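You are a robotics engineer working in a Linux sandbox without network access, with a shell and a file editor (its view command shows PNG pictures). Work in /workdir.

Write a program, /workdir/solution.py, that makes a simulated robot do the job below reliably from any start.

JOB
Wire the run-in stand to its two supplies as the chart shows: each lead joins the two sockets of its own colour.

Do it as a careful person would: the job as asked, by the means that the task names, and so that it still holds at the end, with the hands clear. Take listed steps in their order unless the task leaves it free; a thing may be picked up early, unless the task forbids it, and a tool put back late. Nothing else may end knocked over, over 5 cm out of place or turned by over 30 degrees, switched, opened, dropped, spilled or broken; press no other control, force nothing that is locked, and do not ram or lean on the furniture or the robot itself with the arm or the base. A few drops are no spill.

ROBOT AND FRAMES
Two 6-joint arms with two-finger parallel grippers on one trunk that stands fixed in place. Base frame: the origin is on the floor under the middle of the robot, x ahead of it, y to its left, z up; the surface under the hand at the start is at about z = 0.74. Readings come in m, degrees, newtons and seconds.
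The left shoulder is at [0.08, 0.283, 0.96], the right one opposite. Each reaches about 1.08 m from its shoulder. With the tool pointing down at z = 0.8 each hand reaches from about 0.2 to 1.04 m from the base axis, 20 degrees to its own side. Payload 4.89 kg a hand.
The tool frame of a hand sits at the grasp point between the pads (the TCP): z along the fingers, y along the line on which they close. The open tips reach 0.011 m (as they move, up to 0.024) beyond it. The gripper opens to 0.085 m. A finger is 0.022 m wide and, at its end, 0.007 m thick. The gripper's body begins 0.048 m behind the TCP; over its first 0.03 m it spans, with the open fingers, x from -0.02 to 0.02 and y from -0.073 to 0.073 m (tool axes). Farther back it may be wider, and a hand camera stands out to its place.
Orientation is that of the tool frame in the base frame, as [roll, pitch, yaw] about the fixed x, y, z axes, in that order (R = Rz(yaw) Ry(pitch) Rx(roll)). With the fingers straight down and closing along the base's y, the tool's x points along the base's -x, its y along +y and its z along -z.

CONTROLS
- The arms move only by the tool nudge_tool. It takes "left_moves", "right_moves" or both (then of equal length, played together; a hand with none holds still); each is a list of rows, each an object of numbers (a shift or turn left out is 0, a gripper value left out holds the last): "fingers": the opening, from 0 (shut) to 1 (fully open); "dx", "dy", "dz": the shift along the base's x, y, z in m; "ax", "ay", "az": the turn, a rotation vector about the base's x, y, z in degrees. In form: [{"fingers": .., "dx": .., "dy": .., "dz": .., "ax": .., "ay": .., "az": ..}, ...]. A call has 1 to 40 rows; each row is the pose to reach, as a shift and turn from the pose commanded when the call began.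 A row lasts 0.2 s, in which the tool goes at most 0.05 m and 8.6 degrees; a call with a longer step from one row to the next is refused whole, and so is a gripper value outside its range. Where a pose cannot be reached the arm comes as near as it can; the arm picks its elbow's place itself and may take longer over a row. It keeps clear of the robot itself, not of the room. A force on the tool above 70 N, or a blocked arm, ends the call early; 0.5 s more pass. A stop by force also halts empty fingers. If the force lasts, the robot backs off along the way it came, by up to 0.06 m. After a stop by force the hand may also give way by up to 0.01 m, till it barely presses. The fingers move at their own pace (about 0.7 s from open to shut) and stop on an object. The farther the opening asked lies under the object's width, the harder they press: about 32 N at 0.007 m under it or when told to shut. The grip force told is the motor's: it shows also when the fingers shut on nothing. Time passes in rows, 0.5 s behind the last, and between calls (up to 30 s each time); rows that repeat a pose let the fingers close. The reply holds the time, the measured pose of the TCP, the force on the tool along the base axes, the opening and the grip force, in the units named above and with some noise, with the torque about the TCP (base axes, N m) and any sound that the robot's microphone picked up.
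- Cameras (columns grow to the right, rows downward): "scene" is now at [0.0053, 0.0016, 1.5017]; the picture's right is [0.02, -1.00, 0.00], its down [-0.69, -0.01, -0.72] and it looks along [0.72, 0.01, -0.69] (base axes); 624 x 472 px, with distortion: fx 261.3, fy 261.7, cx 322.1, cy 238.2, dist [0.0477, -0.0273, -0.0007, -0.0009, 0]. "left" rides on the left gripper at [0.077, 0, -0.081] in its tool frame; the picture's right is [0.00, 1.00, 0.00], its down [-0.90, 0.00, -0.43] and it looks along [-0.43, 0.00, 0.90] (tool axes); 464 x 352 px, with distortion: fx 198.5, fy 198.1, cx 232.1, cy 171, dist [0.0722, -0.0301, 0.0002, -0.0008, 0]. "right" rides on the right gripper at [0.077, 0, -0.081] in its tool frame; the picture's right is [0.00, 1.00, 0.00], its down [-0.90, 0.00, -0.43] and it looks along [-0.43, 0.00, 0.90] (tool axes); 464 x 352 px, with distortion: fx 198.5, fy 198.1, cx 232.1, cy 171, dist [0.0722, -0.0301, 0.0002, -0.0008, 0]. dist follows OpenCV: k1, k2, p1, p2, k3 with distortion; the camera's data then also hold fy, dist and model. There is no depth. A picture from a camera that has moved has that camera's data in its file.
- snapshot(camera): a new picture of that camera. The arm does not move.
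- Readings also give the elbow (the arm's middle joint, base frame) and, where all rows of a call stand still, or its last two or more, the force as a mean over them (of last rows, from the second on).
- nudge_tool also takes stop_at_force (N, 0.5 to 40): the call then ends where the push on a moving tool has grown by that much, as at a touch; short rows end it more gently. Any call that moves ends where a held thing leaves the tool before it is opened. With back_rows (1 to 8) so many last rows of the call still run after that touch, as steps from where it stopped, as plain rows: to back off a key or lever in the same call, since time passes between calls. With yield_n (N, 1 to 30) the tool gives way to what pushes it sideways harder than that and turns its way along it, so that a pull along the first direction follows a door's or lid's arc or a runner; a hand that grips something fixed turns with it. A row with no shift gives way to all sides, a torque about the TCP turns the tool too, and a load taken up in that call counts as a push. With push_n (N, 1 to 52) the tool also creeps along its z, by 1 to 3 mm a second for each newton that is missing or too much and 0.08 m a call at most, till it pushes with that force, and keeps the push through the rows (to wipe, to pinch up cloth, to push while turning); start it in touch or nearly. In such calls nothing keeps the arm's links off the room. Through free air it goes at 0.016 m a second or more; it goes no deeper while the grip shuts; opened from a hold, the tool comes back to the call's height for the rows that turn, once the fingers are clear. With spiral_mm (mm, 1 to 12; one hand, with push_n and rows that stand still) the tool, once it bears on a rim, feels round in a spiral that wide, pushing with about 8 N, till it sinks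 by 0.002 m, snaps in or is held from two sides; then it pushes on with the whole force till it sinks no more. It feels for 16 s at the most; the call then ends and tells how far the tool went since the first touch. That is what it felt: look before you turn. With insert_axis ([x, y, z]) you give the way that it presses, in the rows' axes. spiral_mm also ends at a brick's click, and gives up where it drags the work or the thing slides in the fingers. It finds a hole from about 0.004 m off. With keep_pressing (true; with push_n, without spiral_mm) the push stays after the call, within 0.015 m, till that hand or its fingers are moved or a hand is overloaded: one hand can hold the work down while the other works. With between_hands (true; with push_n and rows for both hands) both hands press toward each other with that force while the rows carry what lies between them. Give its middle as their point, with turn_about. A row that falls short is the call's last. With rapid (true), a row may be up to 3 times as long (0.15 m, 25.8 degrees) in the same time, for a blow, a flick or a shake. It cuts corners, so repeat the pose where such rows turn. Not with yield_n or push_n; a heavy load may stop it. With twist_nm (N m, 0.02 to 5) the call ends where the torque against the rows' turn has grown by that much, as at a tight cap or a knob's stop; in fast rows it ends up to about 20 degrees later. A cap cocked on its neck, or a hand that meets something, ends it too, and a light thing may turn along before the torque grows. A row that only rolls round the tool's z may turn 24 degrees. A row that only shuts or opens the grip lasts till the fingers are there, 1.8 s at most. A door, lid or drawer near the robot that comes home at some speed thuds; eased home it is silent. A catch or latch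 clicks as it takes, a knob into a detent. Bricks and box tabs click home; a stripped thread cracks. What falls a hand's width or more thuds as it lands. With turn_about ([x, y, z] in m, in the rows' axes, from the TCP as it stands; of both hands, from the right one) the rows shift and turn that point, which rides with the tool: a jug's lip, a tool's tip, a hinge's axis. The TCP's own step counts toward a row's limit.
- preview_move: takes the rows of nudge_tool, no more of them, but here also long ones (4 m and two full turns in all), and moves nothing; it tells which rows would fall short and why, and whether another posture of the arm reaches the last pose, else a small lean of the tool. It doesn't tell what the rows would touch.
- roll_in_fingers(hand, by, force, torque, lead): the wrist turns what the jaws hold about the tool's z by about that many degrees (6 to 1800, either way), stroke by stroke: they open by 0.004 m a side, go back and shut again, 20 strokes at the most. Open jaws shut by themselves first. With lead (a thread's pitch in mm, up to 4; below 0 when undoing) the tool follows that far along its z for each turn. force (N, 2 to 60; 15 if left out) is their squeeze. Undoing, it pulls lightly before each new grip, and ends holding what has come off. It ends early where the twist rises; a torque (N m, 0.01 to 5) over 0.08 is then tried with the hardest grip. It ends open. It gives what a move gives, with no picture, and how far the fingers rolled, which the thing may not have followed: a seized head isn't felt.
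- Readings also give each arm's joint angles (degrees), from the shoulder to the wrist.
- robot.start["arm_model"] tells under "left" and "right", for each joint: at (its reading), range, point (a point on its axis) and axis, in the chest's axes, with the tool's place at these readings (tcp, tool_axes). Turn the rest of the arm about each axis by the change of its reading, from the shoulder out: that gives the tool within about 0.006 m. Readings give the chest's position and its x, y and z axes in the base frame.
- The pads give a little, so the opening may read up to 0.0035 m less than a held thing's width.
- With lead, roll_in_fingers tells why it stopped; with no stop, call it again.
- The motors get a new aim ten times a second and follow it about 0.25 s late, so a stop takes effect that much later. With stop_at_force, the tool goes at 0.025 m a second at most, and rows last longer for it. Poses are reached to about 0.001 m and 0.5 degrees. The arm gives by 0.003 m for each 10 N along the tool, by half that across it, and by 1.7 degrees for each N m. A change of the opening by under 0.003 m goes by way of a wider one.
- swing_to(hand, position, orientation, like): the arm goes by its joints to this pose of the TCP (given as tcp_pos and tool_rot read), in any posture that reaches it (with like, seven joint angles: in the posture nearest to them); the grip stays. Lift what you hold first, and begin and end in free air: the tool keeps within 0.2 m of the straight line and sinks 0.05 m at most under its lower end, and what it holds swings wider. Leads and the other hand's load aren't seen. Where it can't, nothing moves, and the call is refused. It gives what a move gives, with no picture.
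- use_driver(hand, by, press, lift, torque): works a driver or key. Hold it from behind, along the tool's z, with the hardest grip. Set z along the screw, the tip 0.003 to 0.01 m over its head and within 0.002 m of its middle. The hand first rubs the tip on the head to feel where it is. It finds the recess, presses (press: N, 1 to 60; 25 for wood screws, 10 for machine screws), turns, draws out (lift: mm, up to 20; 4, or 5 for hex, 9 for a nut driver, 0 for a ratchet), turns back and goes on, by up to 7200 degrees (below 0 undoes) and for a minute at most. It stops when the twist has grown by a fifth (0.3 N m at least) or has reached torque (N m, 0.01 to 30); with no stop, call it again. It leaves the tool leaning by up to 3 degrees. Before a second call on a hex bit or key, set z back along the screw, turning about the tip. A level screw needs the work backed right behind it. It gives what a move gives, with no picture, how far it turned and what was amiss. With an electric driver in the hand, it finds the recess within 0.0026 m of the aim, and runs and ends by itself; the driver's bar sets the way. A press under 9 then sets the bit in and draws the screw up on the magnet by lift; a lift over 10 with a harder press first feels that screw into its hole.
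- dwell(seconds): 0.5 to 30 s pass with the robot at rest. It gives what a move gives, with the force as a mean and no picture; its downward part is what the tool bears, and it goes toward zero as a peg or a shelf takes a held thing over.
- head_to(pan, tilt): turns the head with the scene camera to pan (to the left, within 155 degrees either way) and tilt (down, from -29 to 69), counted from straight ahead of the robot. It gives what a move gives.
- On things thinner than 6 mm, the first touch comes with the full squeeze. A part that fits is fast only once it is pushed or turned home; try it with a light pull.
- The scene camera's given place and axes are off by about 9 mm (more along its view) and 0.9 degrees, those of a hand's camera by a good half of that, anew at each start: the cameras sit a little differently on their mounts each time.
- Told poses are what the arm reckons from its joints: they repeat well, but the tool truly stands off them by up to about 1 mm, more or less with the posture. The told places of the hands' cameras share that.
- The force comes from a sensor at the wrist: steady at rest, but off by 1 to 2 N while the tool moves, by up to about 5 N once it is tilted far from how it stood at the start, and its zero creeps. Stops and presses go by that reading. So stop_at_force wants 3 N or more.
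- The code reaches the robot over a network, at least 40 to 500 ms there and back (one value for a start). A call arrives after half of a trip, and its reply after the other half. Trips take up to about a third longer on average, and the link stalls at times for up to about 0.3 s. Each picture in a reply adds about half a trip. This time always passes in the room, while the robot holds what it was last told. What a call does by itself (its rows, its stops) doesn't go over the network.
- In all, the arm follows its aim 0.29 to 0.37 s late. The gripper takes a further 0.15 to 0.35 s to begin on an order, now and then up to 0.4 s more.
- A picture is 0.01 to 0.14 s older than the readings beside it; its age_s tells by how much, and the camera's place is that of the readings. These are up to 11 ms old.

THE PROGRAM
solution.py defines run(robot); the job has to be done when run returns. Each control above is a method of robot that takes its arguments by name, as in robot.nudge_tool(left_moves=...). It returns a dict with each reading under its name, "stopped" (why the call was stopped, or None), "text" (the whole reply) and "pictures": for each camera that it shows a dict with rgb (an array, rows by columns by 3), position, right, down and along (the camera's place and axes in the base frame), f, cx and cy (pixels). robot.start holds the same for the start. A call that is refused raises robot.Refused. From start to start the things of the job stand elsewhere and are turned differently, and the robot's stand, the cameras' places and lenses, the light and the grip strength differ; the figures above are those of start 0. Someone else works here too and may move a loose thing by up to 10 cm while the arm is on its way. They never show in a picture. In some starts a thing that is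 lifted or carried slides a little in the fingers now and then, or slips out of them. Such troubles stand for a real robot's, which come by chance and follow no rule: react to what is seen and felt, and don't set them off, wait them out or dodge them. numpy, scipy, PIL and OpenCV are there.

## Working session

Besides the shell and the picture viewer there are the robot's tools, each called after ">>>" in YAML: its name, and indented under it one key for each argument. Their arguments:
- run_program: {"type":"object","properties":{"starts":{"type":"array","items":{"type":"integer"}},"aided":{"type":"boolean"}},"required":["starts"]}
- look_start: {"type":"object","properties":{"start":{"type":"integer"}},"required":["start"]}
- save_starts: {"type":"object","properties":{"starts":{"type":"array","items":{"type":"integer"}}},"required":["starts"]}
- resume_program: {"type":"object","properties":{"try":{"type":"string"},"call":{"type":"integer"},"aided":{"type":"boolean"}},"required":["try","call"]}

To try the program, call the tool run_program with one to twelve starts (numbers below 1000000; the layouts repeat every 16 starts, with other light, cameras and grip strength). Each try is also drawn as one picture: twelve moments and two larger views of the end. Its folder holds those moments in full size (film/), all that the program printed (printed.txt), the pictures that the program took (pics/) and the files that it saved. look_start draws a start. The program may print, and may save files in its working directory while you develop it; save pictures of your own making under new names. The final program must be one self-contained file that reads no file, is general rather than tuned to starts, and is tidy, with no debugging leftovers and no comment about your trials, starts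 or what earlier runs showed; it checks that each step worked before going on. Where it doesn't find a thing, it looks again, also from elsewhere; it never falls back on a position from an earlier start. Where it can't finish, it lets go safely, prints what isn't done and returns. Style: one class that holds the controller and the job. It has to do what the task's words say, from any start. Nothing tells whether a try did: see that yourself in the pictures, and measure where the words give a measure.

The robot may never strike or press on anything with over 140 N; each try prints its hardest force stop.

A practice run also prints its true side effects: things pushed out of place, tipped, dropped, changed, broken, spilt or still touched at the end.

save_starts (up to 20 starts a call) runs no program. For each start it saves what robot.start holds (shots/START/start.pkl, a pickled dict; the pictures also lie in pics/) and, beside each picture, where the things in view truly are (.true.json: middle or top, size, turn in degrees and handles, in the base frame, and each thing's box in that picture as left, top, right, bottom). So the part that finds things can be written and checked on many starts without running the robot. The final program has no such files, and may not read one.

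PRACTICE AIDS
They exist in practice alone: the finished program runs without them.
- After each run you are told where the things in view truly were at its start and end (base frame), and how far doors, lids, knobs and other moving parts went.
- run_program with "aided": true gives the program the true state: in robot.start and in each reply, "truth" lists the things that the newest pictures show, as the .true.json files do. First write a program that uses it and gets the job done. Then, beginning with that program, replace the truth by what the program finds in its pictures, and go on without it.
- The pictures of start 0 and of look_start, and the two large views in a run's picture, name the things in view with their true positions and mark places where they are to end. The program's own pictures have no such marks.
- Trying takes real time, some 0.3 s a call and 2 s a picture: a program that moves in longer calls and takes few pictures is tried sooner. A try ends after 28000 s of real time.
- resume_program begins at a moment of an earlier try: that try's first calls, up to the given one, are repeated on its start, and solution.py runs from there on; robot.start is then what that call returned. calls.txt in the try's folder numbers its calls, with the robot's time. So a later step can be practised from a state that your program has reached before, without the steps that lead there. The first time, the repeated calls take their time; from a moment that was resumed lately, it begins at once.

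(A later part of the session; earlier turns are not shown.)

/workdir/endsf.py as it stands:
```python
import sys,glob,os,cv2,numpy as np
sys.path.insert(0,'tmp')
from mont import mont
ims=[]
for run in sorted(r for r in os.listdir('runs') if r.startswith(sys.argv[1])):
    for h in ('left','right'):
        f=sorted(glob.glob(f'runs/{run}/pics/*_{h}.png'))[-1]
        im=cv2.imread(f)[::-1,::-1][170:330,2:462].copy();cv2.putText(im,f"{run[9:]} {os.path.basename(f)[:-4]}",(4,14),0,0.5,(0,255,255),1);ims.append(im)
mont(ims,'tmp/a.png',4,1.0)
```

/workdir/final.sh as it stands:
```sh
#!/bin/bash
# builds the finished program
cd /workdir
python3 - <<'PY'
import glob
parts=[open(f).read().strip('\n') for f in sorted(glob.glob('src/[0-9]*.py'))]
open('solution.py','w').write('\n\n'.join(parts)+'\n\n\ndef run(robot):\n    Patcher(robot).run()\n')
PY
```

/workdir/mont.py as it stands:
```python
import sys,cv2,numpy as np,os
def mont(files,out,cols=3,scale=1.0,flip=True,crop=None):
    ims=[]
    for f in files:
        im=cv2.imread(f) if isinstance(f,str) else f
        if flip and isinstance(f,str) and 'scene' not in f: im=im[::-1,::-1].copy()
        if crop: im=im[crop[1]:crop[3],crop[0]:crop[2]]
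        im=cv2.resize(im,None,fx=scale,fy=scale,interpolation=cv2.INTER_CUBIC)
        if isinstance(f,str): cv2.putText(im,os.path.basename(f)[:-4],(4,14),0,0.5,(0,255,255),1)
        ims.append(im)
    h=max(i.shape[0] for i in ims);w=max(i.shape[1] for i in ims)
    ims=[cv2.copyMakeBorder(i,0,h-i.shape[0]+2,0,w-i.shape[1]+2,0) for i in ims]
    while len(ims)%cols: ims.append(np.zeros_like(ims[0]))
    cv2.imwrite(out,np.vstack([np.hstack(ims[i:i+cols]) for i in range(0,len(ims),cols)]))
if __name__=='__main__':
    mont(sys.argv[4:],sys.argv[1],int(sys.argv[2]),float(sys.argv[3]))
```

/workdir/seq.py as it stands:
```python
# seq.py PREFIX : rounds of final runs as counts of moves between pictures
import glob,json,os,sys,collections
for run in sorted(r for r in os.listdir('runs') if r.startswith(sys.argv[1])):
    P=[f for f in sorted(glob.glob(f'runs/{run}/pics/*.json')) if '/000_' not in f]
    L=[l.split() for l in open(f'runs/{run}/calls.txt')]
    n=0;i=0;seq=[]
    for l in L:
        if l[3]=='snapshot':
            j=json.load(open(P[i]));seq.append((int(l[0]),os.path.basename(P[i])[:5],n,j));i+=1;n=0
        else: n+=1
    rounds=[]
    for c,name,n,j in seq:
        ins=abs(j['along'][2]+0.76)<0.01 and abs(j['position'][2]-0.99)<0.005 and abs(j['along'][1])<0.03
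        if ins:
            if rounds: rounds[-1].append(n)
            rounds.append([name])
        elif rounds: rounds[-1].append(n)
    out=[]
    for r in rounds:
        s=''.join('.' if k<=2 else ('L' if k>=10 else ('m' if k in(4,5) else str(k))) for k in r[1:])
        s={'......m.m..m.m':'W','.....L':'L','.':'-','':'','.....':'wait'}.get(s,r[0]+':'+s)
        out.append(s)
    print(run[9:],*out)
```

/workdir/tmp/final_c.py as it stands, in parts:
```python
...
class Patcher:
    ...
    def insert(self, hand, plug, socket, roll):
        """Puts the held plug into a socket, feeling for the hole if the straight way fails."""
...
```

View /workdir/tmp/a.png

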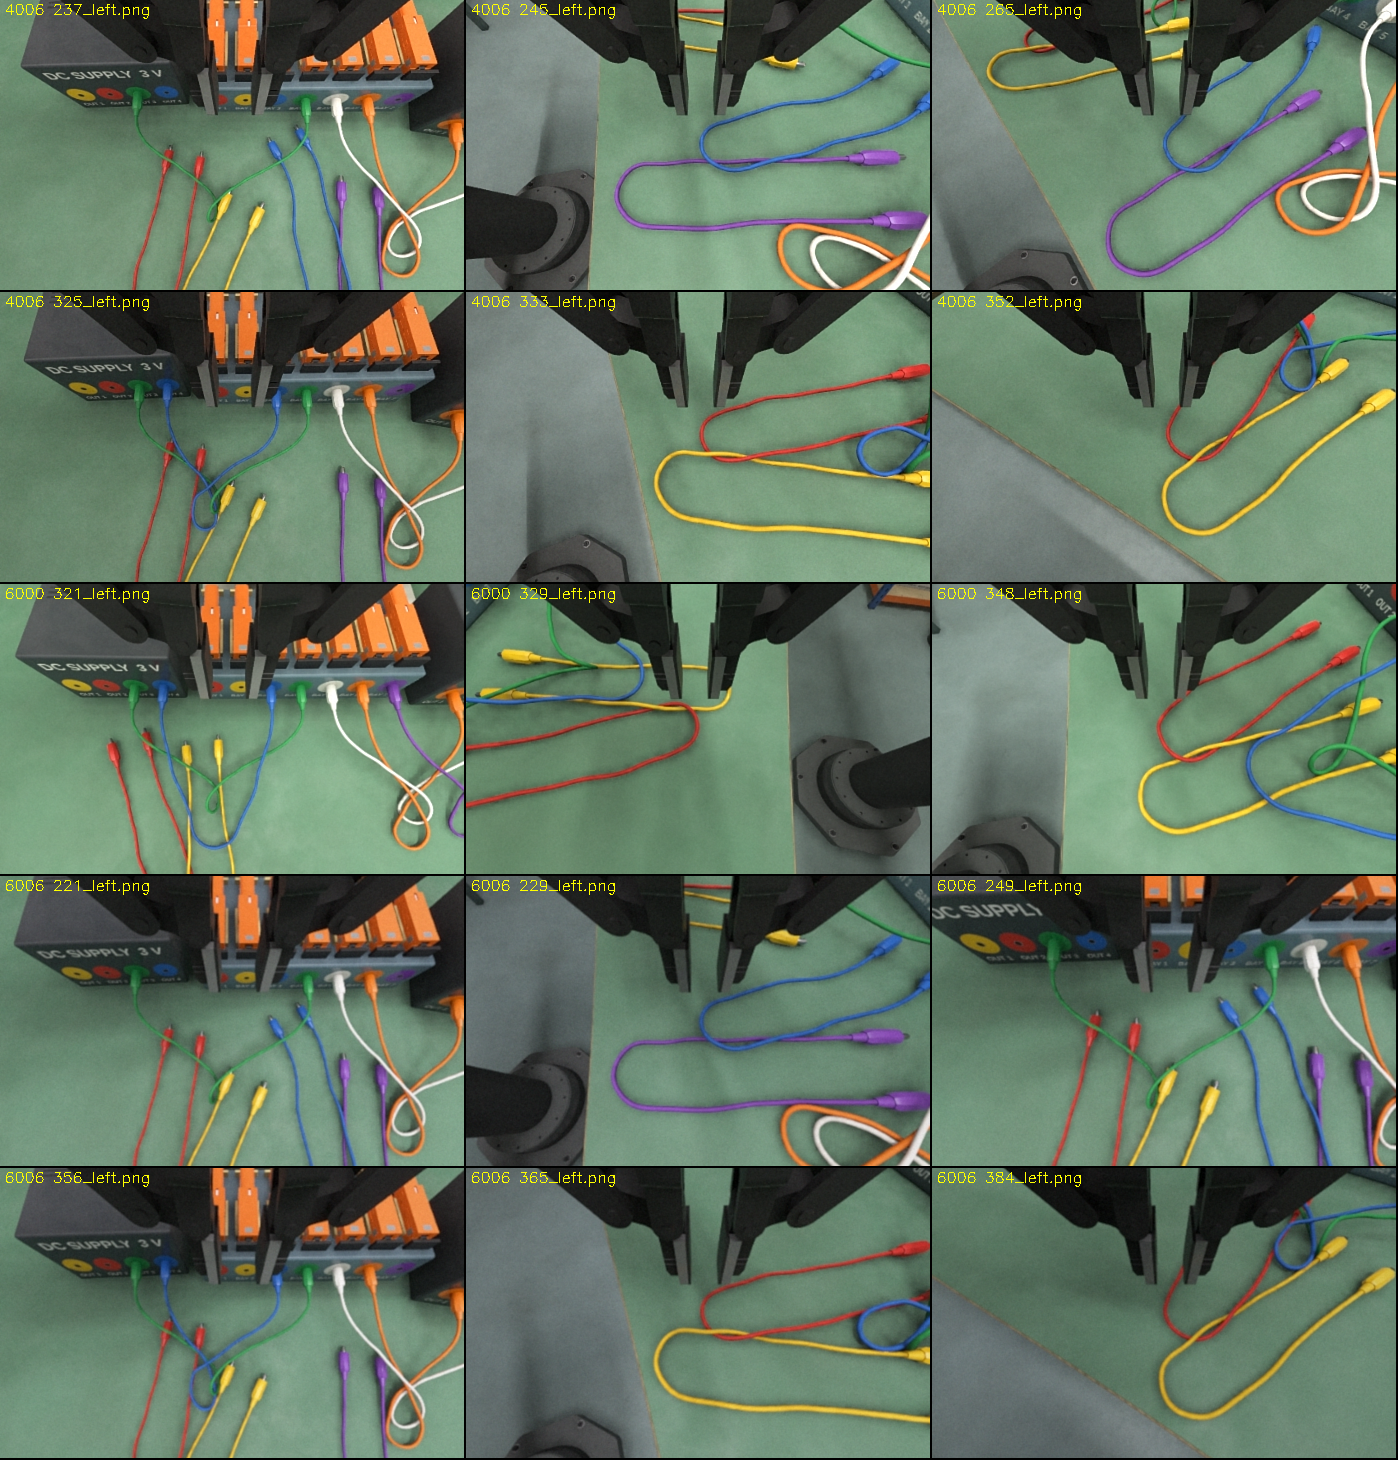

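```bash
cd /workdir; ./final.sh; cp solution.py tmp/final_c.py; diff tmp/final_b.py solution.py; awk 'length>120' solution.py; python3 -c "import solution; print(solution.run)"; grep -nE 'open\(|pickle|truth|debug|TODO|class ' solution.py; ls runs | tail -3
```

```text
32a33,35
> # The part of the table that is searched for leads (m): ahead of the stand's face, and to the left of its middle.
> AREA = np.array([(-0.5, 0.1), (-0.7, 0.59)])
> 
179c182,183
<             if not self.nudge(hand, steps + steps[-1:] * 2, gap, **options):
---
>             behind = np.linalg.norm(steps[0][:3]) > 0.049 or np.linalg.norm(steps[0][3:]) > 8.5
>             if behind or not self.nudge(hand, steps + steps[-1:] * 2, gap, **options):
637,638c641
<         points = self.patch_of_table(hand, self.bench.place, self.bench.yaw, np.arange(-0.5, 0.1, CELL),
<                                      np.arange(-0.7, 0.59, CELL))
---
>         points = self.patch_of_table(hand, self.bench.place, self.bench.yaw, *(np.arange(*span, CELL) for span in AREA))
783a787,790
>     def in_area(self, place):
>         offset = self.axes(self.bench.yaw)[:2] @ (place - self.bench.place)
>         return np.all((AREA[:, 0] < offset) & (offset < AREA[:, 1]))
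> 
785c792
<         """The plugs of a colour that lie about, without those that sit in sockets."""
---
>         """The plugs of a colour that lie in the work area, without those that sit in sockets."""
792c799,800
<                 if plug.misfit < 0.15 and all(np.linalg.norm(pixel - at) > 8 for at in seated):
---
>                 loose = all(np.linalg.norm(pixel - at) > 8 for at in seated)
>                 if loose and plug.misfit < 0.15 and self.in_area(plug.place):
<function run at 0x7f16c8294c20>
60:class Patcher:
020_start6014
020_start6015
021_start6008
```

>>> run_program:
  starts: [7008,7009,7010,7011,7012,7013,7014,7016,7020,7021,7032,7037]

```text
start 7008: the program ran to its end; ended at 986 s after 405 calls; force stops 0; side effects: none; picture: runs/022_start7008/film.png
truly, at the start (base frame, m): green lead middle [0.703, 0.345, 0.742]; green plug middle [0.825, 0.367, 0.746], turned -91.0 degrees; green plug middle [0.824, 0.319, 0.746], turned -91.0 degrees; red lead middle [0.713, 0.197, 0.743]; red plug middle [0.817, 0.269, 0.746], turned -67.0 degrees; red plug middle [0.833, 0.223, 0.746], turned -71.0 degrees; yellow lead middle [0.696, 0.126, 0.743]; yellow plug middle [0.812, 0.163, 0.746], turned -79.0 degrees; yellow plug middle [0.821, 0.117, 0.746], turned -87.0 degrees; blue lead middle [0.675, -0.039, 0.742]; blue plug middle [0.773, 0.037, 0.746], turned -64.0 degrees; blue plug middle [0.795, -0.006, 0.746], turned -64.0 degrees; purple lead middle [0.646, -0.12, 0.742]; purple plug middle [0.753, -0.057, 0.746], turned -71.0 degrees; purple plug middle [0.769, -0.102, 0.746], turned -71.0 degrees; white lead middle [0.67, -0.197, 0.742]
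truly, at the end (base frame, m): green lead middle [0.806, 0.117, 0.764]; green plug middle [0.892, 0.0, 0.782], turned -90.0 degrees; green plug middle [0.893, 0.235, 0.782], turned -90.0 degrees; red lead middle [0.793, 0.199, 0.764]; red plug middle [0.892, 0.126, 0.782], turned -90.0 degrees; red plug middle [0.893, 0.275, 0.782], turned -90.0 degrees; yellow lead middle [0.792, 0.203, 0.769]; yellow plug middle [0.892, 0.084, 0.782], turned -90.0 degrees; yellow plug middle [0.893, 0.315, 0.782], turned -90.0 degrees; blue lead middle [0.777, 0.117, 0.761]; blue plug middle [0.893, 0.195, 0.782], turned -90.0 degrees; blue plug middle [0.892, 0.042, 0.782], turned -90.0 degrees; purple lead middle [0.783, -0.203, 0.763]; purple plug middle [0.878, -0.284, 0.782], turned -90.0 degrees; purple plug middle [0.892, -0.126, 0.782], turned -90.0 degrees; white lead middle [0.792, -0.141, 0.764]
All leads are wired.

start 7009: the program ran to its end; ended at 932 s after 445 calls; force stops 0; side effects: none; picture: runs/022_start7009/film.png
truly, at the start (base frame, m): green lead middle [0.546, 0.301, 0.742]; green plug middle [0.669, 0.319, 0.746], turned -93.0 degrees; green plug middle [0.667, 0.271, 0.746], turned -93.0 degrees; red lead middle [0.528, 0.22, 0.742]; red plug middle [0.653, 0.212, 0.746], turned -105.0 degrees; red plug middle [0.64, 0.166, 0.746], turned -105.0 degrees; yellow lead middle [0.517, 0.06, 0.742]; yellow plug middle [0.631, 0.109, 0.746], turned -77.0 degrees; yellow plug middle [0.641, 0.062, 0.746], turned -77.0 degrees; blue lead middle [0.539, -0.004, 0.742]; blue plug middle [0.66, 0.027, 0.746], turned -87.0 degrees; blue plug middle [0.662, -0.021, 0.746], turned -87.0 degrees; purple lead middle [0.503,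 -0.141, 0.744]; purple plug middle [0.612, -0.083, 0.746], turned -72.0 degrees; purple plug middle [0.626, -0.127, 0.746], turned -79.0 degrees; white lead middle [0.558, -0.185, 0.742]
truly, at the end (base frame, m): green lead middle [0.651, 0.114, 0.762]; green plug middle [0.742, 0.0, 0.782], turned -90.0 degrees; green plug middle [0.734, 0.234, 0.782], turned -85.0 degrees; red lead middle [0.634, 0.198, 0.759]; red plug middle [0.742, 0.126, 0.782], turned -90.0 degrees; red plug middle [0.73, 0.274, 0.782], turned -85.0 degrees; yellow lead middle [0.648, 0.193, 0.766]; yellow plug middle [0.742, 0.084, 0.782], turned -90.0 degrees; yellow plug middle [0.727, 0.314, 0.782], turned -85.0 degrees; blue lead middle [0.637, 0.116, 0.763]; blue plug middle [0.742, 0.042, 0.782], turned -89.0 degrees; blue plug middle [0.737, 0.195, 0.782], turned -86.0 degrees; purple lead middle [0.63, -0.189, 0.761]; purple plug middle [0.719, -0.277, 0.782], turned -108.0 degrees; purple plug middle [0.742, -0.126, 0.782], turned -90.0 degrees; white lead middle [0.632, -0.139, 0.77]
All leads are wired.

start 7010: the program ran to its end; ended at 874 s after 402 calls; force stops 0; side effects: none; picture: runs/022_start7010/film.png
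truly, at the start (base frame, m): green lead middle [0.522, 0.162, 0.742]; green plug middle [0.641, 0.198, 0.746], turned -89.0 degrees; green plug middle [0.645, 0.15, 0.746], turned -85.0 degrees; red lead middle [0.615, 0.201, 0.743]; red plug middle [0.743, 0.203, 0.746], turned -101.0 degrees; red plug middle [0.726, 0.157, 0.746], turned -90.0 degrees; yellow lead middle [0.622, 0.03, 0.742]; yellow plug middle [0.727, 0.097, 0.746], turned -68.0 degrees; yellow plug middle [0.743, 0.052, 0.746], turned -70.0 degrees; blue lead middle [0.612, -0.042, 0.755]; blue plug middle [0.732, -0.015, 0.746], turned -86.0 degrees; blue plug middle [0.733, -0.063, 0.746], turned -94.0 degrees; purple lead middle [0.601, -0.129, 0.742]; purple plug middle [0.724, -0.114, 0.746], turned -94.0 degrees; purple plug middle [0.721, -0.162, 0.746], turned -94.0 degrees; white lead middle [0.524, -0.251, 0.742]
truly, at the end (base frame, m): green lead middle [0.694, 0.072, 0.768]; green plug middle [0.792, -0.05, 0.782], turned -90.0 degrees; green plug middle [0.798, 0.189, 0.782], turned -87.0 degrees; red lead middle [0.68, 0.146, 0.76]; red plug middle [0.796, 0.229, 0.782], turned -87.0 degrees; red plug middle [0.792, 0.076, 0.782], turned -90.0 degrees; yellow lead middle [0.694, 0.157, 0.768]; yellow plug middle [0.792, 0.034, 0.782], turned -90.0 degrees; yellow plug middle [0.793, 0.269, 0.782], turned -87.0 degrees; blue lead middle [0.698, 0.072, 0.763]; blue plug middle [0.792, -0.008, 0.782], turned 77.0 degrees; blue plug middle [0.8, 0.149, 0.782], turned -87.0 degrees; purple lead middle [0.684, -0.248, 0.762]; purple plug middle [0.781, -0.328, 0.782], turned -99.0 degrees; purple plug middle [0.792, -0.176, 0.782], turned -90.0 degrees; white lead middle [0.695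, -0.189, 0.764]
All leads are wired.

start 7011: the program ran to its end; ended at 1025 s after 439 calls; force stops 0; side effects: none; picture: runs/022_start7011/film.png
truly, at the start (base frame, m): green lead middle [0.655, 0.24, 0.742]; green plug middle [0.773, 0.278, 0.746], turned -83.0 degrees; green plug middle [0.779, 0.23, 0.746], turned -83.0 degrees; red lead middle [0.644, 0.111, 0.742]; red plug middle [0.752, 0.174, 0.746], turned -71.0 degrees; red plug middle [0.767, 0.128, 0.746], turned -71.0 degrees; yellow lead middle [0.61, -0.011, 0.743]; yellow plug middle [0.707, 0.067, 0.746], turned -62.0 degrees; yellow plug middle [0.728, 0.024, 0.746], turned -64.0 degrees; blue lead middle [0.689, 0.034, 0.746]; blue plug middle [0.812, 0.052, 0.746], turned -96.0 degrees; blue plug middle [0.807, 0.004, 0.746], turned -95.0 degrees; purple lead middle [0.678, -0.07, 0.742]; purple plug middle [0.795, -0.1, 0.746], turned -116.0 degrees; purple plug middle [0.78, -0.146, 0.746], turned -116.0 degrees; white lead middle [0.571, -0.204, 0.743]
truly, at the end (base frame, m): green lead middle [0.754, 0.061, 0.764]; green plug middle [0.842, -0.05, 0.782], turned -90.0 degrees; green plug middle [0.842, 0.179, 0.782], turned -79.0 degrees; red lead middle [0.737, 0.143, 0.76]; red plug middle [0.842, 0.076, 0.782], turned -90.0 degrees; red plug middle [0.835, 0.218, 0.782], turned -80.0 degrees; yellow lead middle [0.732, 0.145, 0.767]; yellow plug middle [0.842, 0.034, 0.782], turned -90.0 degrees; yellow plug middle [0.828, 0.258, 0.782], turned -80.0 degrees; blue lead middle [0.749, 0.077, 0.766]; blue plug middle [0.842, -0.008, 0.782], turned -90.0 degrees; blue plug middle [0.849, 0.14, 0.782], turned -80.0 degrees; purple lead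 middle [0.73, -0.244, 0.763]; purple plug middle [0.826, -0.321, 0.782], turned -100.0 degrees; purple plug middle [0.842, -0.176, 0.782], turned -90.0 degrees; white lead middle [0.725, -0.181, 0.761]
All leads are wired.

start 7012: the program ran to its end; ended at 1026 s after 434 calls; force stops 0; side effects: none; picture: runs/022_start7012/film.png
truly, at the start (base frame, m): green lead middle [0.624, 0.326, 0.742]; green plug middle [0.746, 0.348, 0.746], turned -91.0 degrees; green plug middle [0.745, 0.299, 0.746], turned -91.0 degrees; red lead middle [0.607, 0.207, 0.742]; red plug middle [0.721, 0.255, 0.746], turned -78.0 degrees; red plug middle [0.731, 0.208, 0.746], turned -78.0 degrees; yellow lead middle [0.616, 0.123, 0.742]; yellow plug middle [0.735, 0.157, 0.746], turned -85.0 degrees; yellow plug middle [0.739, 0.109, 0.746], turned -85.0 degrees; blue lead middle [0.683, 0.07, 0.742]; blue plug middle [0.802, 0.105, 0.746], turned -84.0 degrees; blue plug middle [0.807, 0.057, 0.746], turned -84.0 degrees; purple lead middle [0.674, -0.002, 0.742]; purple plug middle [0.799, 0.002, 0.746], turned -100.0 degrees; purple plug middle [0.791, -0.045, 0.746], turned -100.0 degrees; white lead middle [0.643, -0.12, 0.742]
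truly, at the end (base frame, m): green lead middle [0.756, 0.165, 0.762]; green plug middle [0.842, 0.05, 0.782], turned -90.0 degrees; green plug middle [0.843, 0.281, 0.782], turned -86.0 degrees; red lead middle [0.741, 0.248, 0.757]; red plug middle [0.842, 0.176, 0.782], turned -90.0 degrees; red plug middle [0.841, 0.321, 0.782], turned -86.0 degrees; yellow lead middle [0.753, 0.244, 0.763]; yellow plug middle [0.842, 0.134, 0.782], turned -90.0 degrees; yellow plug middle [0.838, 0.361, 0.782], turned -86.0 degrees; blue lead middle [0.741, 0.167, 0.763]; blue plug middle [0.842, 0.092, 0.782], turned -90.0 degrees; blue plug middle [0.846, 0.241, 0.782], turned -87.0 degrees; purple lead middle [0.739, -0.155, 0.762]; purple plug middle [0.843, -0.225, 0.782], turned -90.0 degrees; purple plug middle [0.842, -0.076, 0.782], turned -90.0 degrees; white lead middle [0.747, -0.092, 0.764]
All leads are wired.

start 7013: the program ran to its end; ended at 938 s after 430 calls; force stops 0; side effects: none; picture: runs/022_start7013/film.png
truly, at the start (base frame, m): green lead middle [0.685, 0.194, 0.742]; green plug middle [0.808, 0.213, 0.746], turned -92.0 degrees; green plug middle [0.806, 0.165, 0.746], turned -92.0 degrees; red lead middle [0.62, 0.055, 0.742]; red plug middle [0.733, 0.107, 0.746], turned -76.0 degrees; red plug middle [0.744, 0.06, 0.746], turned -76.0 degrees; yellow lead middle [0.733, 0.003, 0.742]; yellow plug middle [0.856, 0.025, 0.746], turned -91.0 degrees; yellow plug middle [0.855, -0.023, 0.746], turned -91.0 degrees; blue lead middle [0.666, -0.068, 0.742]; blue plug middle [0.788, -0.045, 0.746], turned -91.0 degrees; blue plug middle [0.787, -0.093, 0.746], turned -91.0 degrees; purple lead middle [0.648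, -0.175, 0.744]; purple plug middle [0.772, -0.155, 0.746], turned -90.0 degrees; purple plug middle [0.768, -0.205, 0.746], turned -95.0 degrees; white lead middle [0.658, -0.243, 0.742]
truly, at the end (base frame, m): green lead middle [0.799, 0.009, 0.761]; green plug middle [0.892, -0.1, 0.782], turned -90.0 degrees; green plug middle [0.879, 0.128, 0.782], turned -84.0 degrees; red lead middle [0.77, 0.074, 0.76]; red plug middle [0.875, 0.168, 0.782], turned -85.0 degrees; red plug middle [0.892, 0.026, 0.782], turned -90.0 degrees; yellow lead middle [0.783, 0.088, 0.767]; yellow plug middle [0.892, -0.016, 0.782], turned -90.0 degrees; yellow plug middle [0.872, 0.207, 0.782], turned -85.0 degrees; blue lead middle [0.788, 0.028, 0.768]; blue plug middle [0.892, -0.058, 0.782], turned -90.0 degrees; blue plug middle [0.882, 0.088, 0.782], turned -85.0 degrees; purple lead middle [0.783, -0.287, 0.76]; purple plug middle [0.892, -0.226, 0.782], turned -90.0 degrees; white lead middle [0.791, -0.238, 0.763]; white plug middle [0.891, -0.142, 0.781], turned -90.0 degrees
All leads are wired.

start 7014: the program ran to its end; ended at 1188 s after 482 calls; force stops 0; side effects: none; picture: runs/022_start7014/film.png
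truly, at the start (base frame, m): green lead middle [0.694, 0.322, 0.742]; green plug middle [0.818, 0.333, 0.746], turned -96.0 degrees; green plug middle [0.813, 0.285, 0.746], turned -96.0 degrees; red lead middle [0.649, 0.144, 0.744]; red plug middle [0.775, 0.15, 0.746], turned -98.0 degrees; red plug middle [0.764, 0.102, 0.746], turned -105.0 degrees; yellow lead middle [0.594, 0.093, 0.744]; yellow plug middle [0.713, 0.063, 0.746], turned -113.0 degrees; yellow plug middle [0.695, 0.019, 0.746], turned -117.0 degrees; blue lead middle [0.683, -0.06, 0.744]; blue plug middle [0.79, -0.012, 0.746], turned -65.0 degrees; purple lead middle [0.607, -0.105, 0.742]; purple plug middle [0.731, -0.1, 0.746], turned -98.0 degrees; purple plug middle [0.724, -0.147, 0.746], turned -98.0 degrees; white lead middle [0.603, -0.233, 0.742]; white plug middle [0.725, -0.212, 0.746], turned -91.0 degrees
truly, at the end (base frame, m): green lead middle [0.759, 0.07, 0.762]; green plug middle [0.842, -0.05, 0.782], turned -91.0 degrees; green plug middle [0.852, 0.188, 0.782], turned -86.0 degrees; red lead middle [0.745, 0.152, 0.762]; red plug middle [0.842, 0.076, 0.782], turned -90.0 degrees; red plug middle [0.849, 0.228, 0.782], turned -87.0 degrees; yellow lead middle [0.751, 0.157, 0.771]; yellow plug middle [0.847, 0.268, 0.782], turned 93.0 degrees; yellow plug middle [0.842, 0.034, 0.782], turned 90.0 degrees; blue lead middle [0.748, 0.082, 0.762]; blue plug middle [0.842, -0.008, 0.782], turned -90.0 degrees; blue plug middle [0.854, 0.148, 0.782], turned -87.0 degrees; purple lead middle [0.715, -0.225, 0.764]; purple plug middle [0.842, -0.176, 0.782], turned -90.0 degrees; white lead middle [0.726, -0.172, 0.762]; white plug middle [0.799, -0.276, 0.782],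 turned -101.0 degrees
All leads are wired.

start 7016: the program ran to its end; ended at 824 s after 401 calls; force stops 0; side effects: none; picture: runs/022_start7016/film.png
truly, at the start (base frame, m): green lead middle [0.471, 0.31, 0.743]; green plug middle [0.598, 0.315, 0.746], turned -98.0 degrees; green plug middle [0.585, 0.272, 0.746], turned -100.0 degrees; red lead middle [0.589, 0.277, 0.742]; red plug middle [0.714, 0.276, 0.746], turned -102.0 degrees; red plug middle [0.703, 0.229, 0.746], turned -101.0 degrees; yellow lead middle [0.556, 0.117, 0.742]; yellow plug middle [0.668, 0.17, 0.746], turned -76.0 degrees; yellow plug middle [0.68, 0.124, 0.746], turned -76.0 degrees; blue lead middle [0.572, 0.018, 0.742]; blue plug middle [0.694, 0.043, 0.746], turned -89.0 degrees; blue plug middle [0.695, -0.005, 0.746], turned -89.0 degrees; purple lead middle [0.563, -0.07, 0.742]; purple plug middle [0.687, -0.065, 0.746], turned -99.0 degrees; purple plug middle [0.68, -0.113, 0.746], turned -99.0 degrees; white lead middle [0.521, -0.248, 0.742]
truly, at the end (base frame, m): green lead middle [0.652, 0.126, 0.774]; green plug middle [0.742, 0.0, 0.782], turned -90.0 degrees; green plug middle [0.749, 0.245, 0.782], turned -94.0 degrees; red lead middle [0.634, 0.201, 0.759]; red plug middle [0.751, 0.285, 0.782], turned -94.0 degrees; red plug middle [0.742, 0.126, 0.782], turned -90.0 degrees; yellow lead middle [0.652, 0.214, 0.768]; yellow plug middle [0.742, 0.084, 0.782], turned -90.0 degrees; yellow plug middle [0.754, 0.325, 0.782], turned -94.0 degrees; blue lead middle [0.644, 0.125, 0.762]; blue plug middle [0.742, 0.042, 0.782], turned -90.0 degrees; blue plug middle [0.746, 0.205, 0.782], turned -94.0 degrees; purple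 lead middle [0.634, -0.194, 0.761]; purple plug middle [0.734, -0.269, 0.782], turned -101.0 degrees; purple plug middle [0.742, -0.126, 0.782], turned -90.0 degrees; white lead middle [0.629, -0.13, 0.76]
All leads are wired.

start 7020: the program ran to its end; ended at 669 s after 356 calls; force stops 0; side effects: none; picture: runs/022_start7020/film.png
truly, at the start (base frame, m): green lead middle [0.662, 0.271, 0.742]; green plug middle [0.771, 0.331, 0.746], turned -72.0 degrees; green plug middle [0.786, 0.286, 0.746], turned -72.0 degrees; red lead middle [0.591, 0.148, 0.742]; red plug middle [0.701, 0.206, 0.746], turned -73.0 degrees; red plug middle [0.715, 0.16, 0.746], turned -73.0 degrees; yellow lead middle [0.62, 0.068, 0.742]; yellow plug middle [0.738, 0.108, 0.746], turned -83.0 degrees; yellow plug middle [0.744, 0.06, 0.746], turned -83.0 degrees; blue lead middle [0.633, -0.052, 0.742]; blue plug middle [0.738, 0.014, 0.746], turned -69.0 degrees; blue plug middle [0.755, -0.031, 0.746], turned -69.0 degrees; purple lead middle [0.647, -0.162, 0.742]; purple plug middle [0.743, -0.082, 0.746], turned -61.0 degrees; purple plug middle [0.765, -0.124, 0.746], turned -64.0 degrees; white lead middle [0.617, -0.205, 0.744]
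truly, at the end (base frame, m): green lead middle [0.758, 0.117, 0.762]; green plug middle [0.842, 0.0, 0.782], turned -90.0 degrees; green plug middle [0.846, 0.237, 0.782], turned -82.0 degrees; red lead middle [0.727, 0.186, 0.763]; red plug middle [0.841, 0.277, 0.782], turned -82.0 degrees; red plug middle [0.842, 0.126, 0.782], turned -90.0 degrees; yellow lead middle [0.742, 0.2, 0.769]; yellow plug middle [0.842, 0.084, 0.782], turned -90.0 degrees; yellow plug middle [0.836, 0.316, 0.782], turned -83.0 degrees; blue lead middle [0.743, 0.119, 0.763]; blue plug middle [0.842, 0.042, 0.782], turned -90.0 degrees; blue plug middle [0.852, 0.197, 0.782], turned -83.0 degrees; purple lead middle [0.732, -0.192, 0.763]; purple plug middle [0.829, -0.274, 0.782], turned -110.0 degrees; purple plug middle [0.842, -0.126, 0.782], turned -90.0 degrees; white lead middle [0.731, -0.129, 0.761]
All leads are wired.

start 7021: the program ran to its end; ended at 1202 s after 523 calls; force stops 0; side effects: none; picture: runs/022_start7021/film.png
truly, at the start (base frame, m): green lead middle [0.59, 0.351, 0.744]; green plug middle [0.71, 0.383, 0.746], turned -89.0 degrees; green plug middle [0.715, 0.332, 0.746], turned -89.0 degrees; red lead middle [0.654, 0.319, 0.743]; red plug middle [0.766, 0.267, 0.746], turned -125.0 degrees; red plug middle [0.739, 0.227, 0.746], turned -123.0 degrees; yellow lead middle [0.622, 0.071, 0.745]; yellow plug middle [0.714, 0.154, 0.746], turned -60.0 degrees; yellow plug middle [0.74, 0.114, 0.746], turned -59.0 degrees; blue lead middle [0.682, 0.049, 0.744]; blue plug middle [0.806, 0.075, 0.746], turned -89.0 degrees; blue plug middle [0.801, 0.026, 0.746], turned -89.0 degrees; purple lead middle [0.638, 0.019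, 0.744]; purple plug middle [0.758, -0.01, 0.746], turned -112.0 degrees; purple plug middle [0.739, -0.054, 0.746], turned -113.0 degrees; white lead middle [0.622, -0.178, 0.744]
truly, at the end (base frame, m): green lead middle [0.757, 0.168, 0.766]; green plug middle [0.842, 0.05, 0.782], turned -90.0 degrees; green plug middle [0.843, 0.284, 0.782], turned -90.0 degrees; red lead middle [0.737, 0.256, 0.766]; red plug middle [0.843, 0.324, 0.782], turned 90.0 degrees; red plug middle [0.842, 0.176, 0.782], turned 90.0 degrees; yellow lead middle [0.739, 0.237, 0.764]; yellow plug middle [0.843, 0.364, 0.782], turned -89.0 degrees; yellow plug middle [0.841, 0.135, 0.782], turned -92.0 degrees; blue lead middle [0.829, 0.17, 0.826]; blue plug middle [0.843, 0.245, 0.782], turned -90.0 degrees; blue plug middle [0.842, 0.092, 0.782], turned 90.0 degrees; purple lead middle [0.752, -0.13, 0.767]; purple plug middle [0.842, -0.076, 0.782], turned -90.0 degrees; purple plug middle [0.845, -0.224, 0.782], turned -91.0 degrees; white lead middle [0.749, -0.092, 0.766]
All leads are wired.

start 7032: the program ran to its end; ended at 987 s after 406 calls; force stops 0; side effects: none; picture: runs/022_start7032/film.png
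truly, at the start (base frame, m): green lead middle [0.471, 0.31, 0.743]; green plug middle [0.598, 0.315, 0.746], turned -98.0 degrees; green plug middle [0.585, 0.272, 0.746], turned -100.0 degrees; red lead middle [0.589, 0.277, 0.742]; red plug middle [0.714, 0.276, 0.746], turned -102.0 degrees; red plug middle [0.703, 0.229, 0.746], turned -101.0 degrees; yellow lead middle [0.556, 0.117, 0.742]; yellow plug middle [0.668, 0.17, 0.746], turned -76.0 degrees; yellow plug middle [0.68, 0.124, 0.746], turned -76.0 degrees; blue lead middle [0.572, 0.018, 0.742]; blue plug middle [0.694, 0.043, 0.746], turned -89.0 degrees; blue plug middle [0.695, -0.005, 0.746], turned -89.0 degrees; purple lead middle [0.563, -0.07, 0.742]; purple plug middle [0.687, -0.065, 0.746], turned -99.0 degrees; purple plug middle [0.68, -0.113, 0.746], turned -99.0 degrees; white lead middle [0.521, -0.248, 0.742]
truly, at the end (base frame, m): green lead middle [0.651, 0.126, 0.774]; green plug middle [0.742, 0.0, 0.782], turned -90.0 degrees; green plug middle [0.748, 0.245, 0.782], turned -94.0 degrees; red lead middle [0.633, 0.204, 0.757]; red plug middle [0.751, 0.285, 0.782], turned -94.0 degrees; red plug middle [0.742, 0.126, 0.782], turned -90.0 degrees; yellow lead middle [0.648, 0.214, 0.768]; yellow plug middle [0.742, 0.084, 0.782], turned -90.0 degrees; yellow plug middle [0.754, 0.325, 0.782], turned -94.0 degrees; blue lead middle [0.643, 0.125, 0.761]; blue plug middle [0.742, 0.042, 0.782], turned -90.0 degrees; blue plug middle [0.746, 0.205, 0.782], turned -93.0 degrees; purple lead middle [0.633, -0.194, 0.762]; purple plug middle [0.733, -0.269, 0.782], turned -100.0 degrees; purple plug middle [0.742, -0.126, 0.782], turned -90.0 degrees; white lead middle [0.629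, -0.13, 0.76]
All leads are wired.

start 7037: the program ran to its end; ended at 1211 s after 517 calls; force stops 0; side effects: none; picture: runs/022_start7037/film.png
truly, at the start (base frame, m): green lead middle [0.59, 0.351, 0.744]; green plug middle [0.71, 0.383, 0.746], turned -89.0 degrees; green plug middle [0.715, 0.332, 0.746], turned -89.0 degrees; red lead middle [0.654, 0.319, 0.743]; red plug middle [0.766, 0.267, 0.746], turned -125.0 degrees; red plug middle [0.739, 0.227, 0.746], turned -123.0 degrees; yellow lead middle [0.622, 0.071, 0.745]; yellow plug middle [0.714, 0.154, 0.746], turned -60.0 degrees; yellow plug middle [0.74, 0.114, 0.746], turned -59.0 degrees; blue lead middle [0.682, 0.049, 0.744]; blue plug middle [0.806, 0.075, 0.746], turned -89.0 degrees; blue plug middle [0.801, 0.026, 0.746], turned -89.0 degrees; purple lead middle [0.638, 0.019, 0.744]; purple plug middle [0.758, -0.01, 0.746], turned -112.0 degrees; purple plug middle [0.739, -0.054, 0.746], turned -113.0 degrees; white lead middle [0.622, -0.178, 0.744]
truly, at the end (base frame, m): green lead middle [0.748, 0.176, 0.766]; green plug middle [0.841, 0.051, 0.782], turned -93.0 degrees; green plug middle [0.842, 0.285, 0.782], turned -90.0 degrees; red lead middle [0.741, 0.242, 0.765]; red plug middle [0.842, 0.176, 0.782], turned -90.0 degrees; red plug middle [0.842, 0.325, 0.782], turned -90.0 degrees; yellow lead middle [0.736, 0.247, 0.76]; yellow plug middle [0.842, 0.365, 0.782], turned -90.0 degrees; yellow plug middle [0.842, 0.134, 0.782], turned -91.0 degrees; blue lead middle [0.733, 0.181, 0.77]; blue plug middle [0.842, 0.092, 0.782], turned -90.0 degrees; blue plug middle [0.842, 0.245, 0.782], turned -90.0 degrees; purple lead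 middle [0.73, -0.138, 0.774]; purple plug middle [0.844, -0.225, 0.782], turned -90.0 degrees; purple plug middle [0.842, -0.076, 0.782], turned -90.0 degrees; white lead middle [0.748, -0.093, 0.764]
All leads are wired.
```

```bash
cd /workdir; cmp solution.py tmp/final_c.py && echo same; python3 endsf.py 022; python3 seq.py 022 | sed 's/[0-9]*_[lr]:\.*m\.m\.m\.m/W/g'
```

```text
same
7008 W L W L W - W W L W L W - 
7009 W L W L 193_r:......m.m. 222_r:......m.m - W L W L W L W - 
7010 W L W L W - W W L W L W - 
7011 W L W wait W L W L W L W - L W - 
7012 W L W L W - W L W L W L W - 
7013 W L W L W - W W L 372_l:......m.m..6.m L W - 
7014 W L W wait W L W L W L 382_l:...... L W - L W - 
7016 W L W L W - W W L W L W - 
7020 W W L W - W W W L W - 
7021 L W L W wait W 244_l:....... L W L W wait 403_r:...... wait L W 494_l:L L W - 
7032 W L W L W - W W L W L W - 
7037 L W L W wait W L W L 336_l:...... L W wait L W - L W - 
```

View /workdir/tmp/a.png

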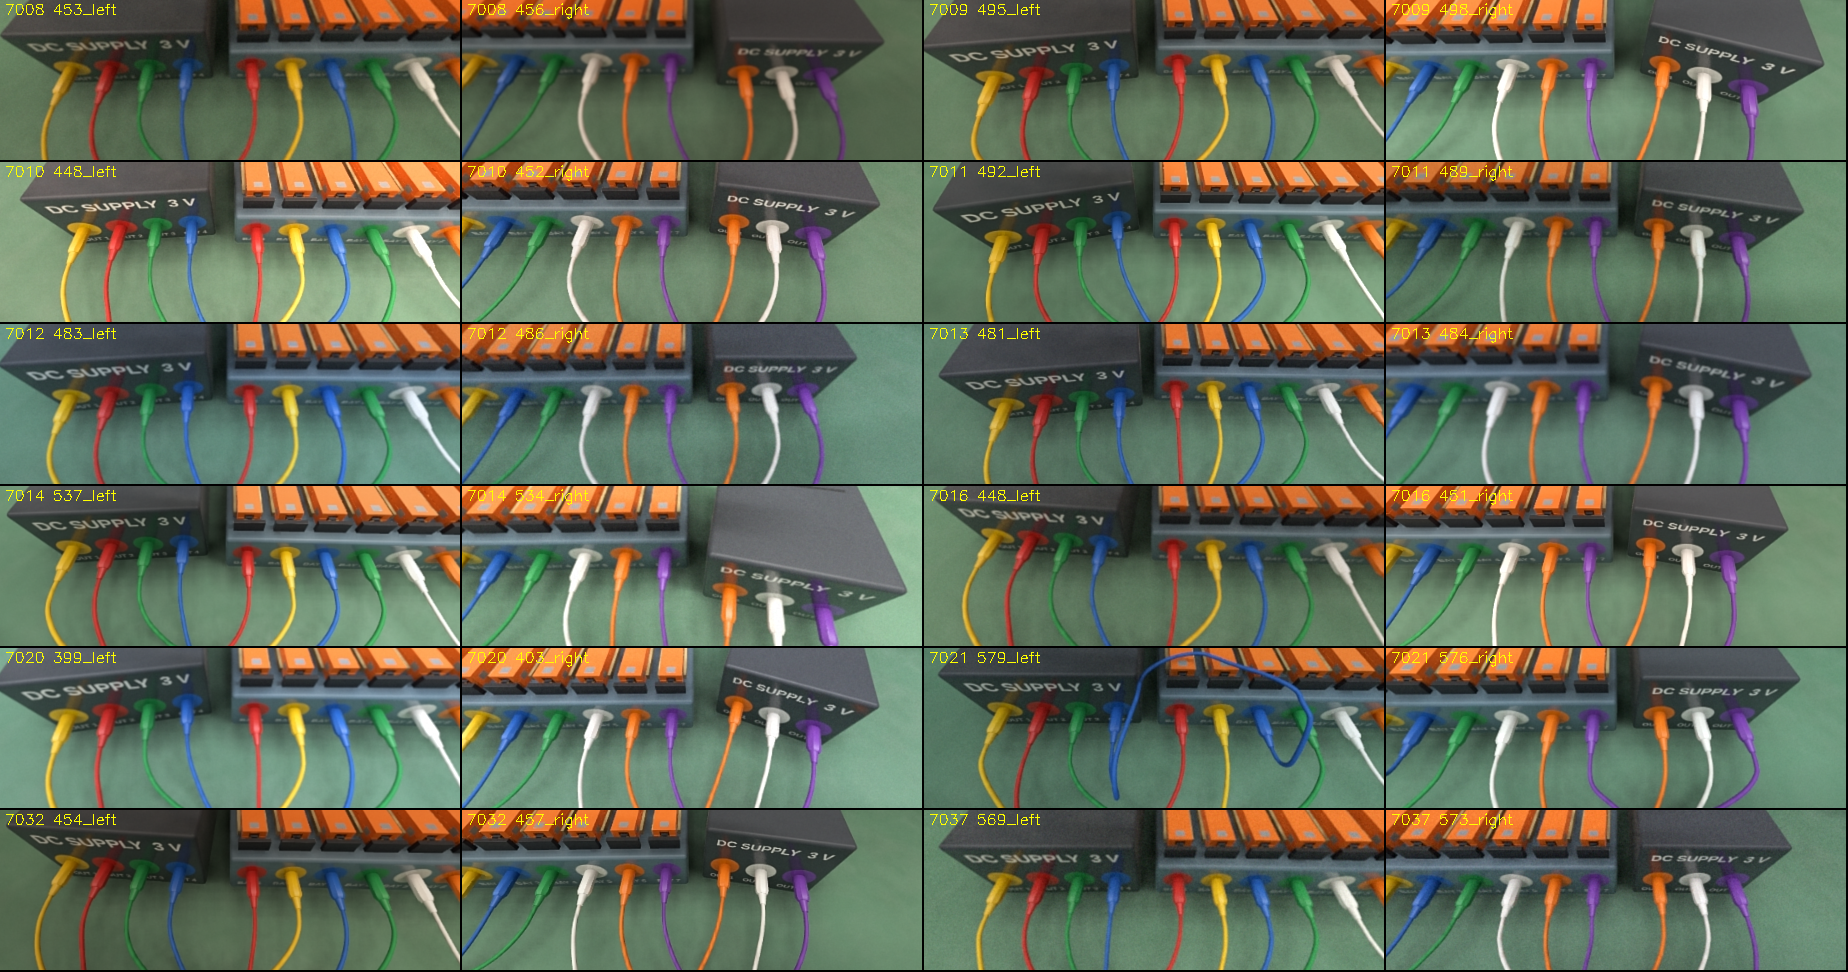

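```bash
cd /workdir; python3 seq.py 022_start7021; python3 - <<'E'
import glob,os,cv2,numpy as np,sys
sys.path.insert(0,'tmp')
from mont import mont
ims=[]
for n,box in (('448_left',(205,305,220,380)),('452_right',(205,305,0,160))):
    im=cv2.imread(f'runs/022_start7010/pics/{n}.png')[::-1,::-1][box[0]:box[1],box[2]:box[3]]
    im=cv2.resize(im,(464,290),interpolation=cv2.INTER_CUBIC);cv2.putText(im,'7010 '+n,(4,14),0,0.5,(0,255,255),1);ims.append(im)
P=[f for f in sorted(glob.glob('runs/022_start7021/pics/*.png')) if int(os.path.basename(f)[:3])>=490]
print([os.path.basename(f)[:5] for f in P])
for f in P[:5]+[P[8],P[-1]]:
    im=cv2.imread(f)[::-1,::-1][62:].copy();cv2.putText(im,'7021 '+os.path.basename(f),(4,14),0,0.5,(0,255,255),1);ims.append(im)
mont(ims,'tmp/a.png',3,1.0)
E
```

```text
7021 L 071_r:......m.m.m.m L 146_r:......m.m.m.m wait 202_l:......m.m.m.m 244_l:....... L 284_l:......m.m.m.m L 351_l:......m.m.m.m wait 403_r:...... wait L 453_l:......m.m.m.m 494_l:L L 537_r:......m.m.m.m - 
['494_l', '511_r', '514_r', '516_r', '518_r', '520_r', '522_r', '537_r', '539_r', '541_r', '543_r', '545_r', '547_r', '549_r', '554_r', '556_r', '561_r', '564_r', '569_r', '571_r', '576_r', '579_l']
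```

View /workdir/tmp/a.png

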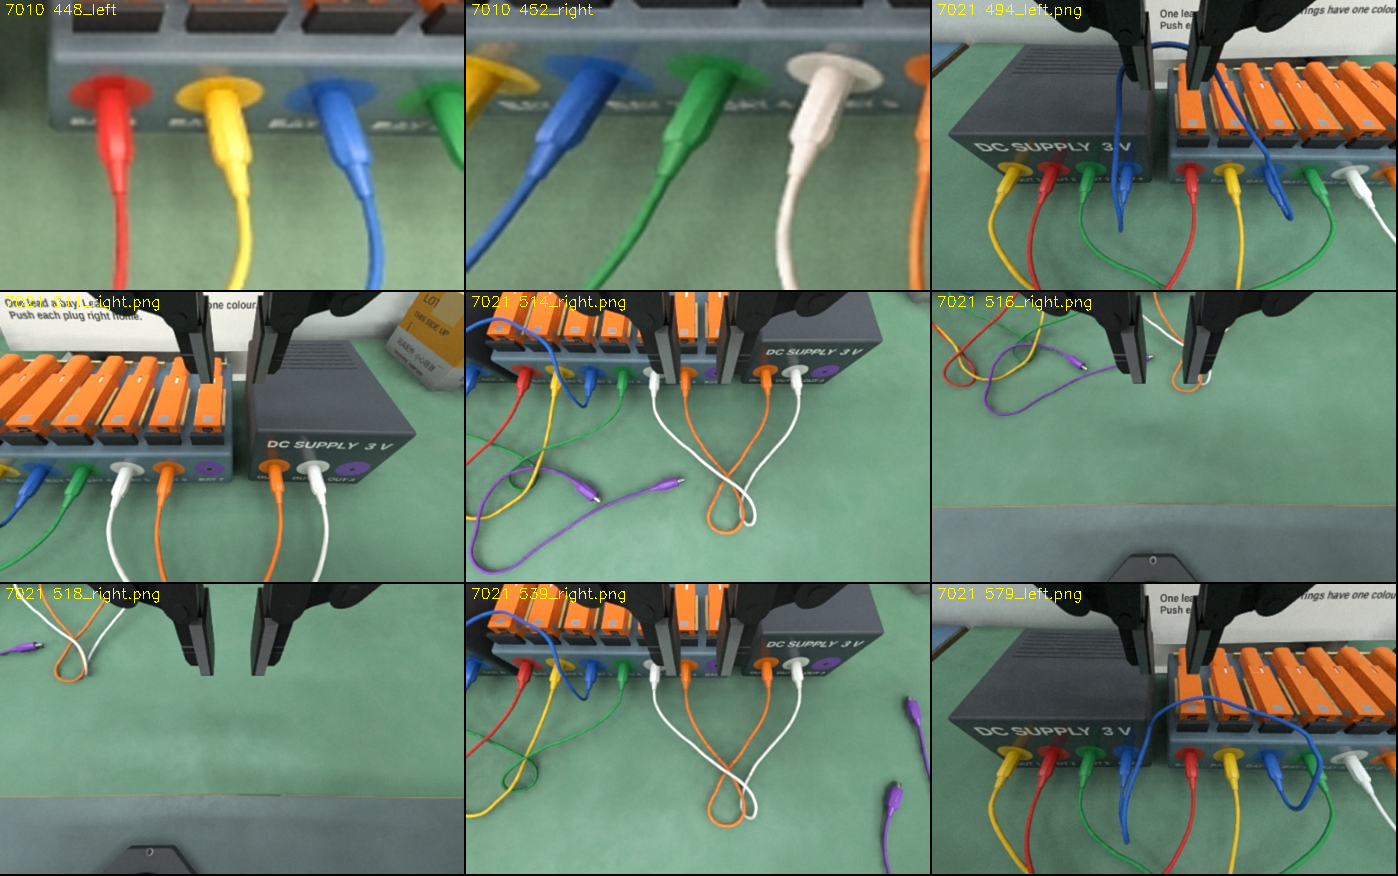

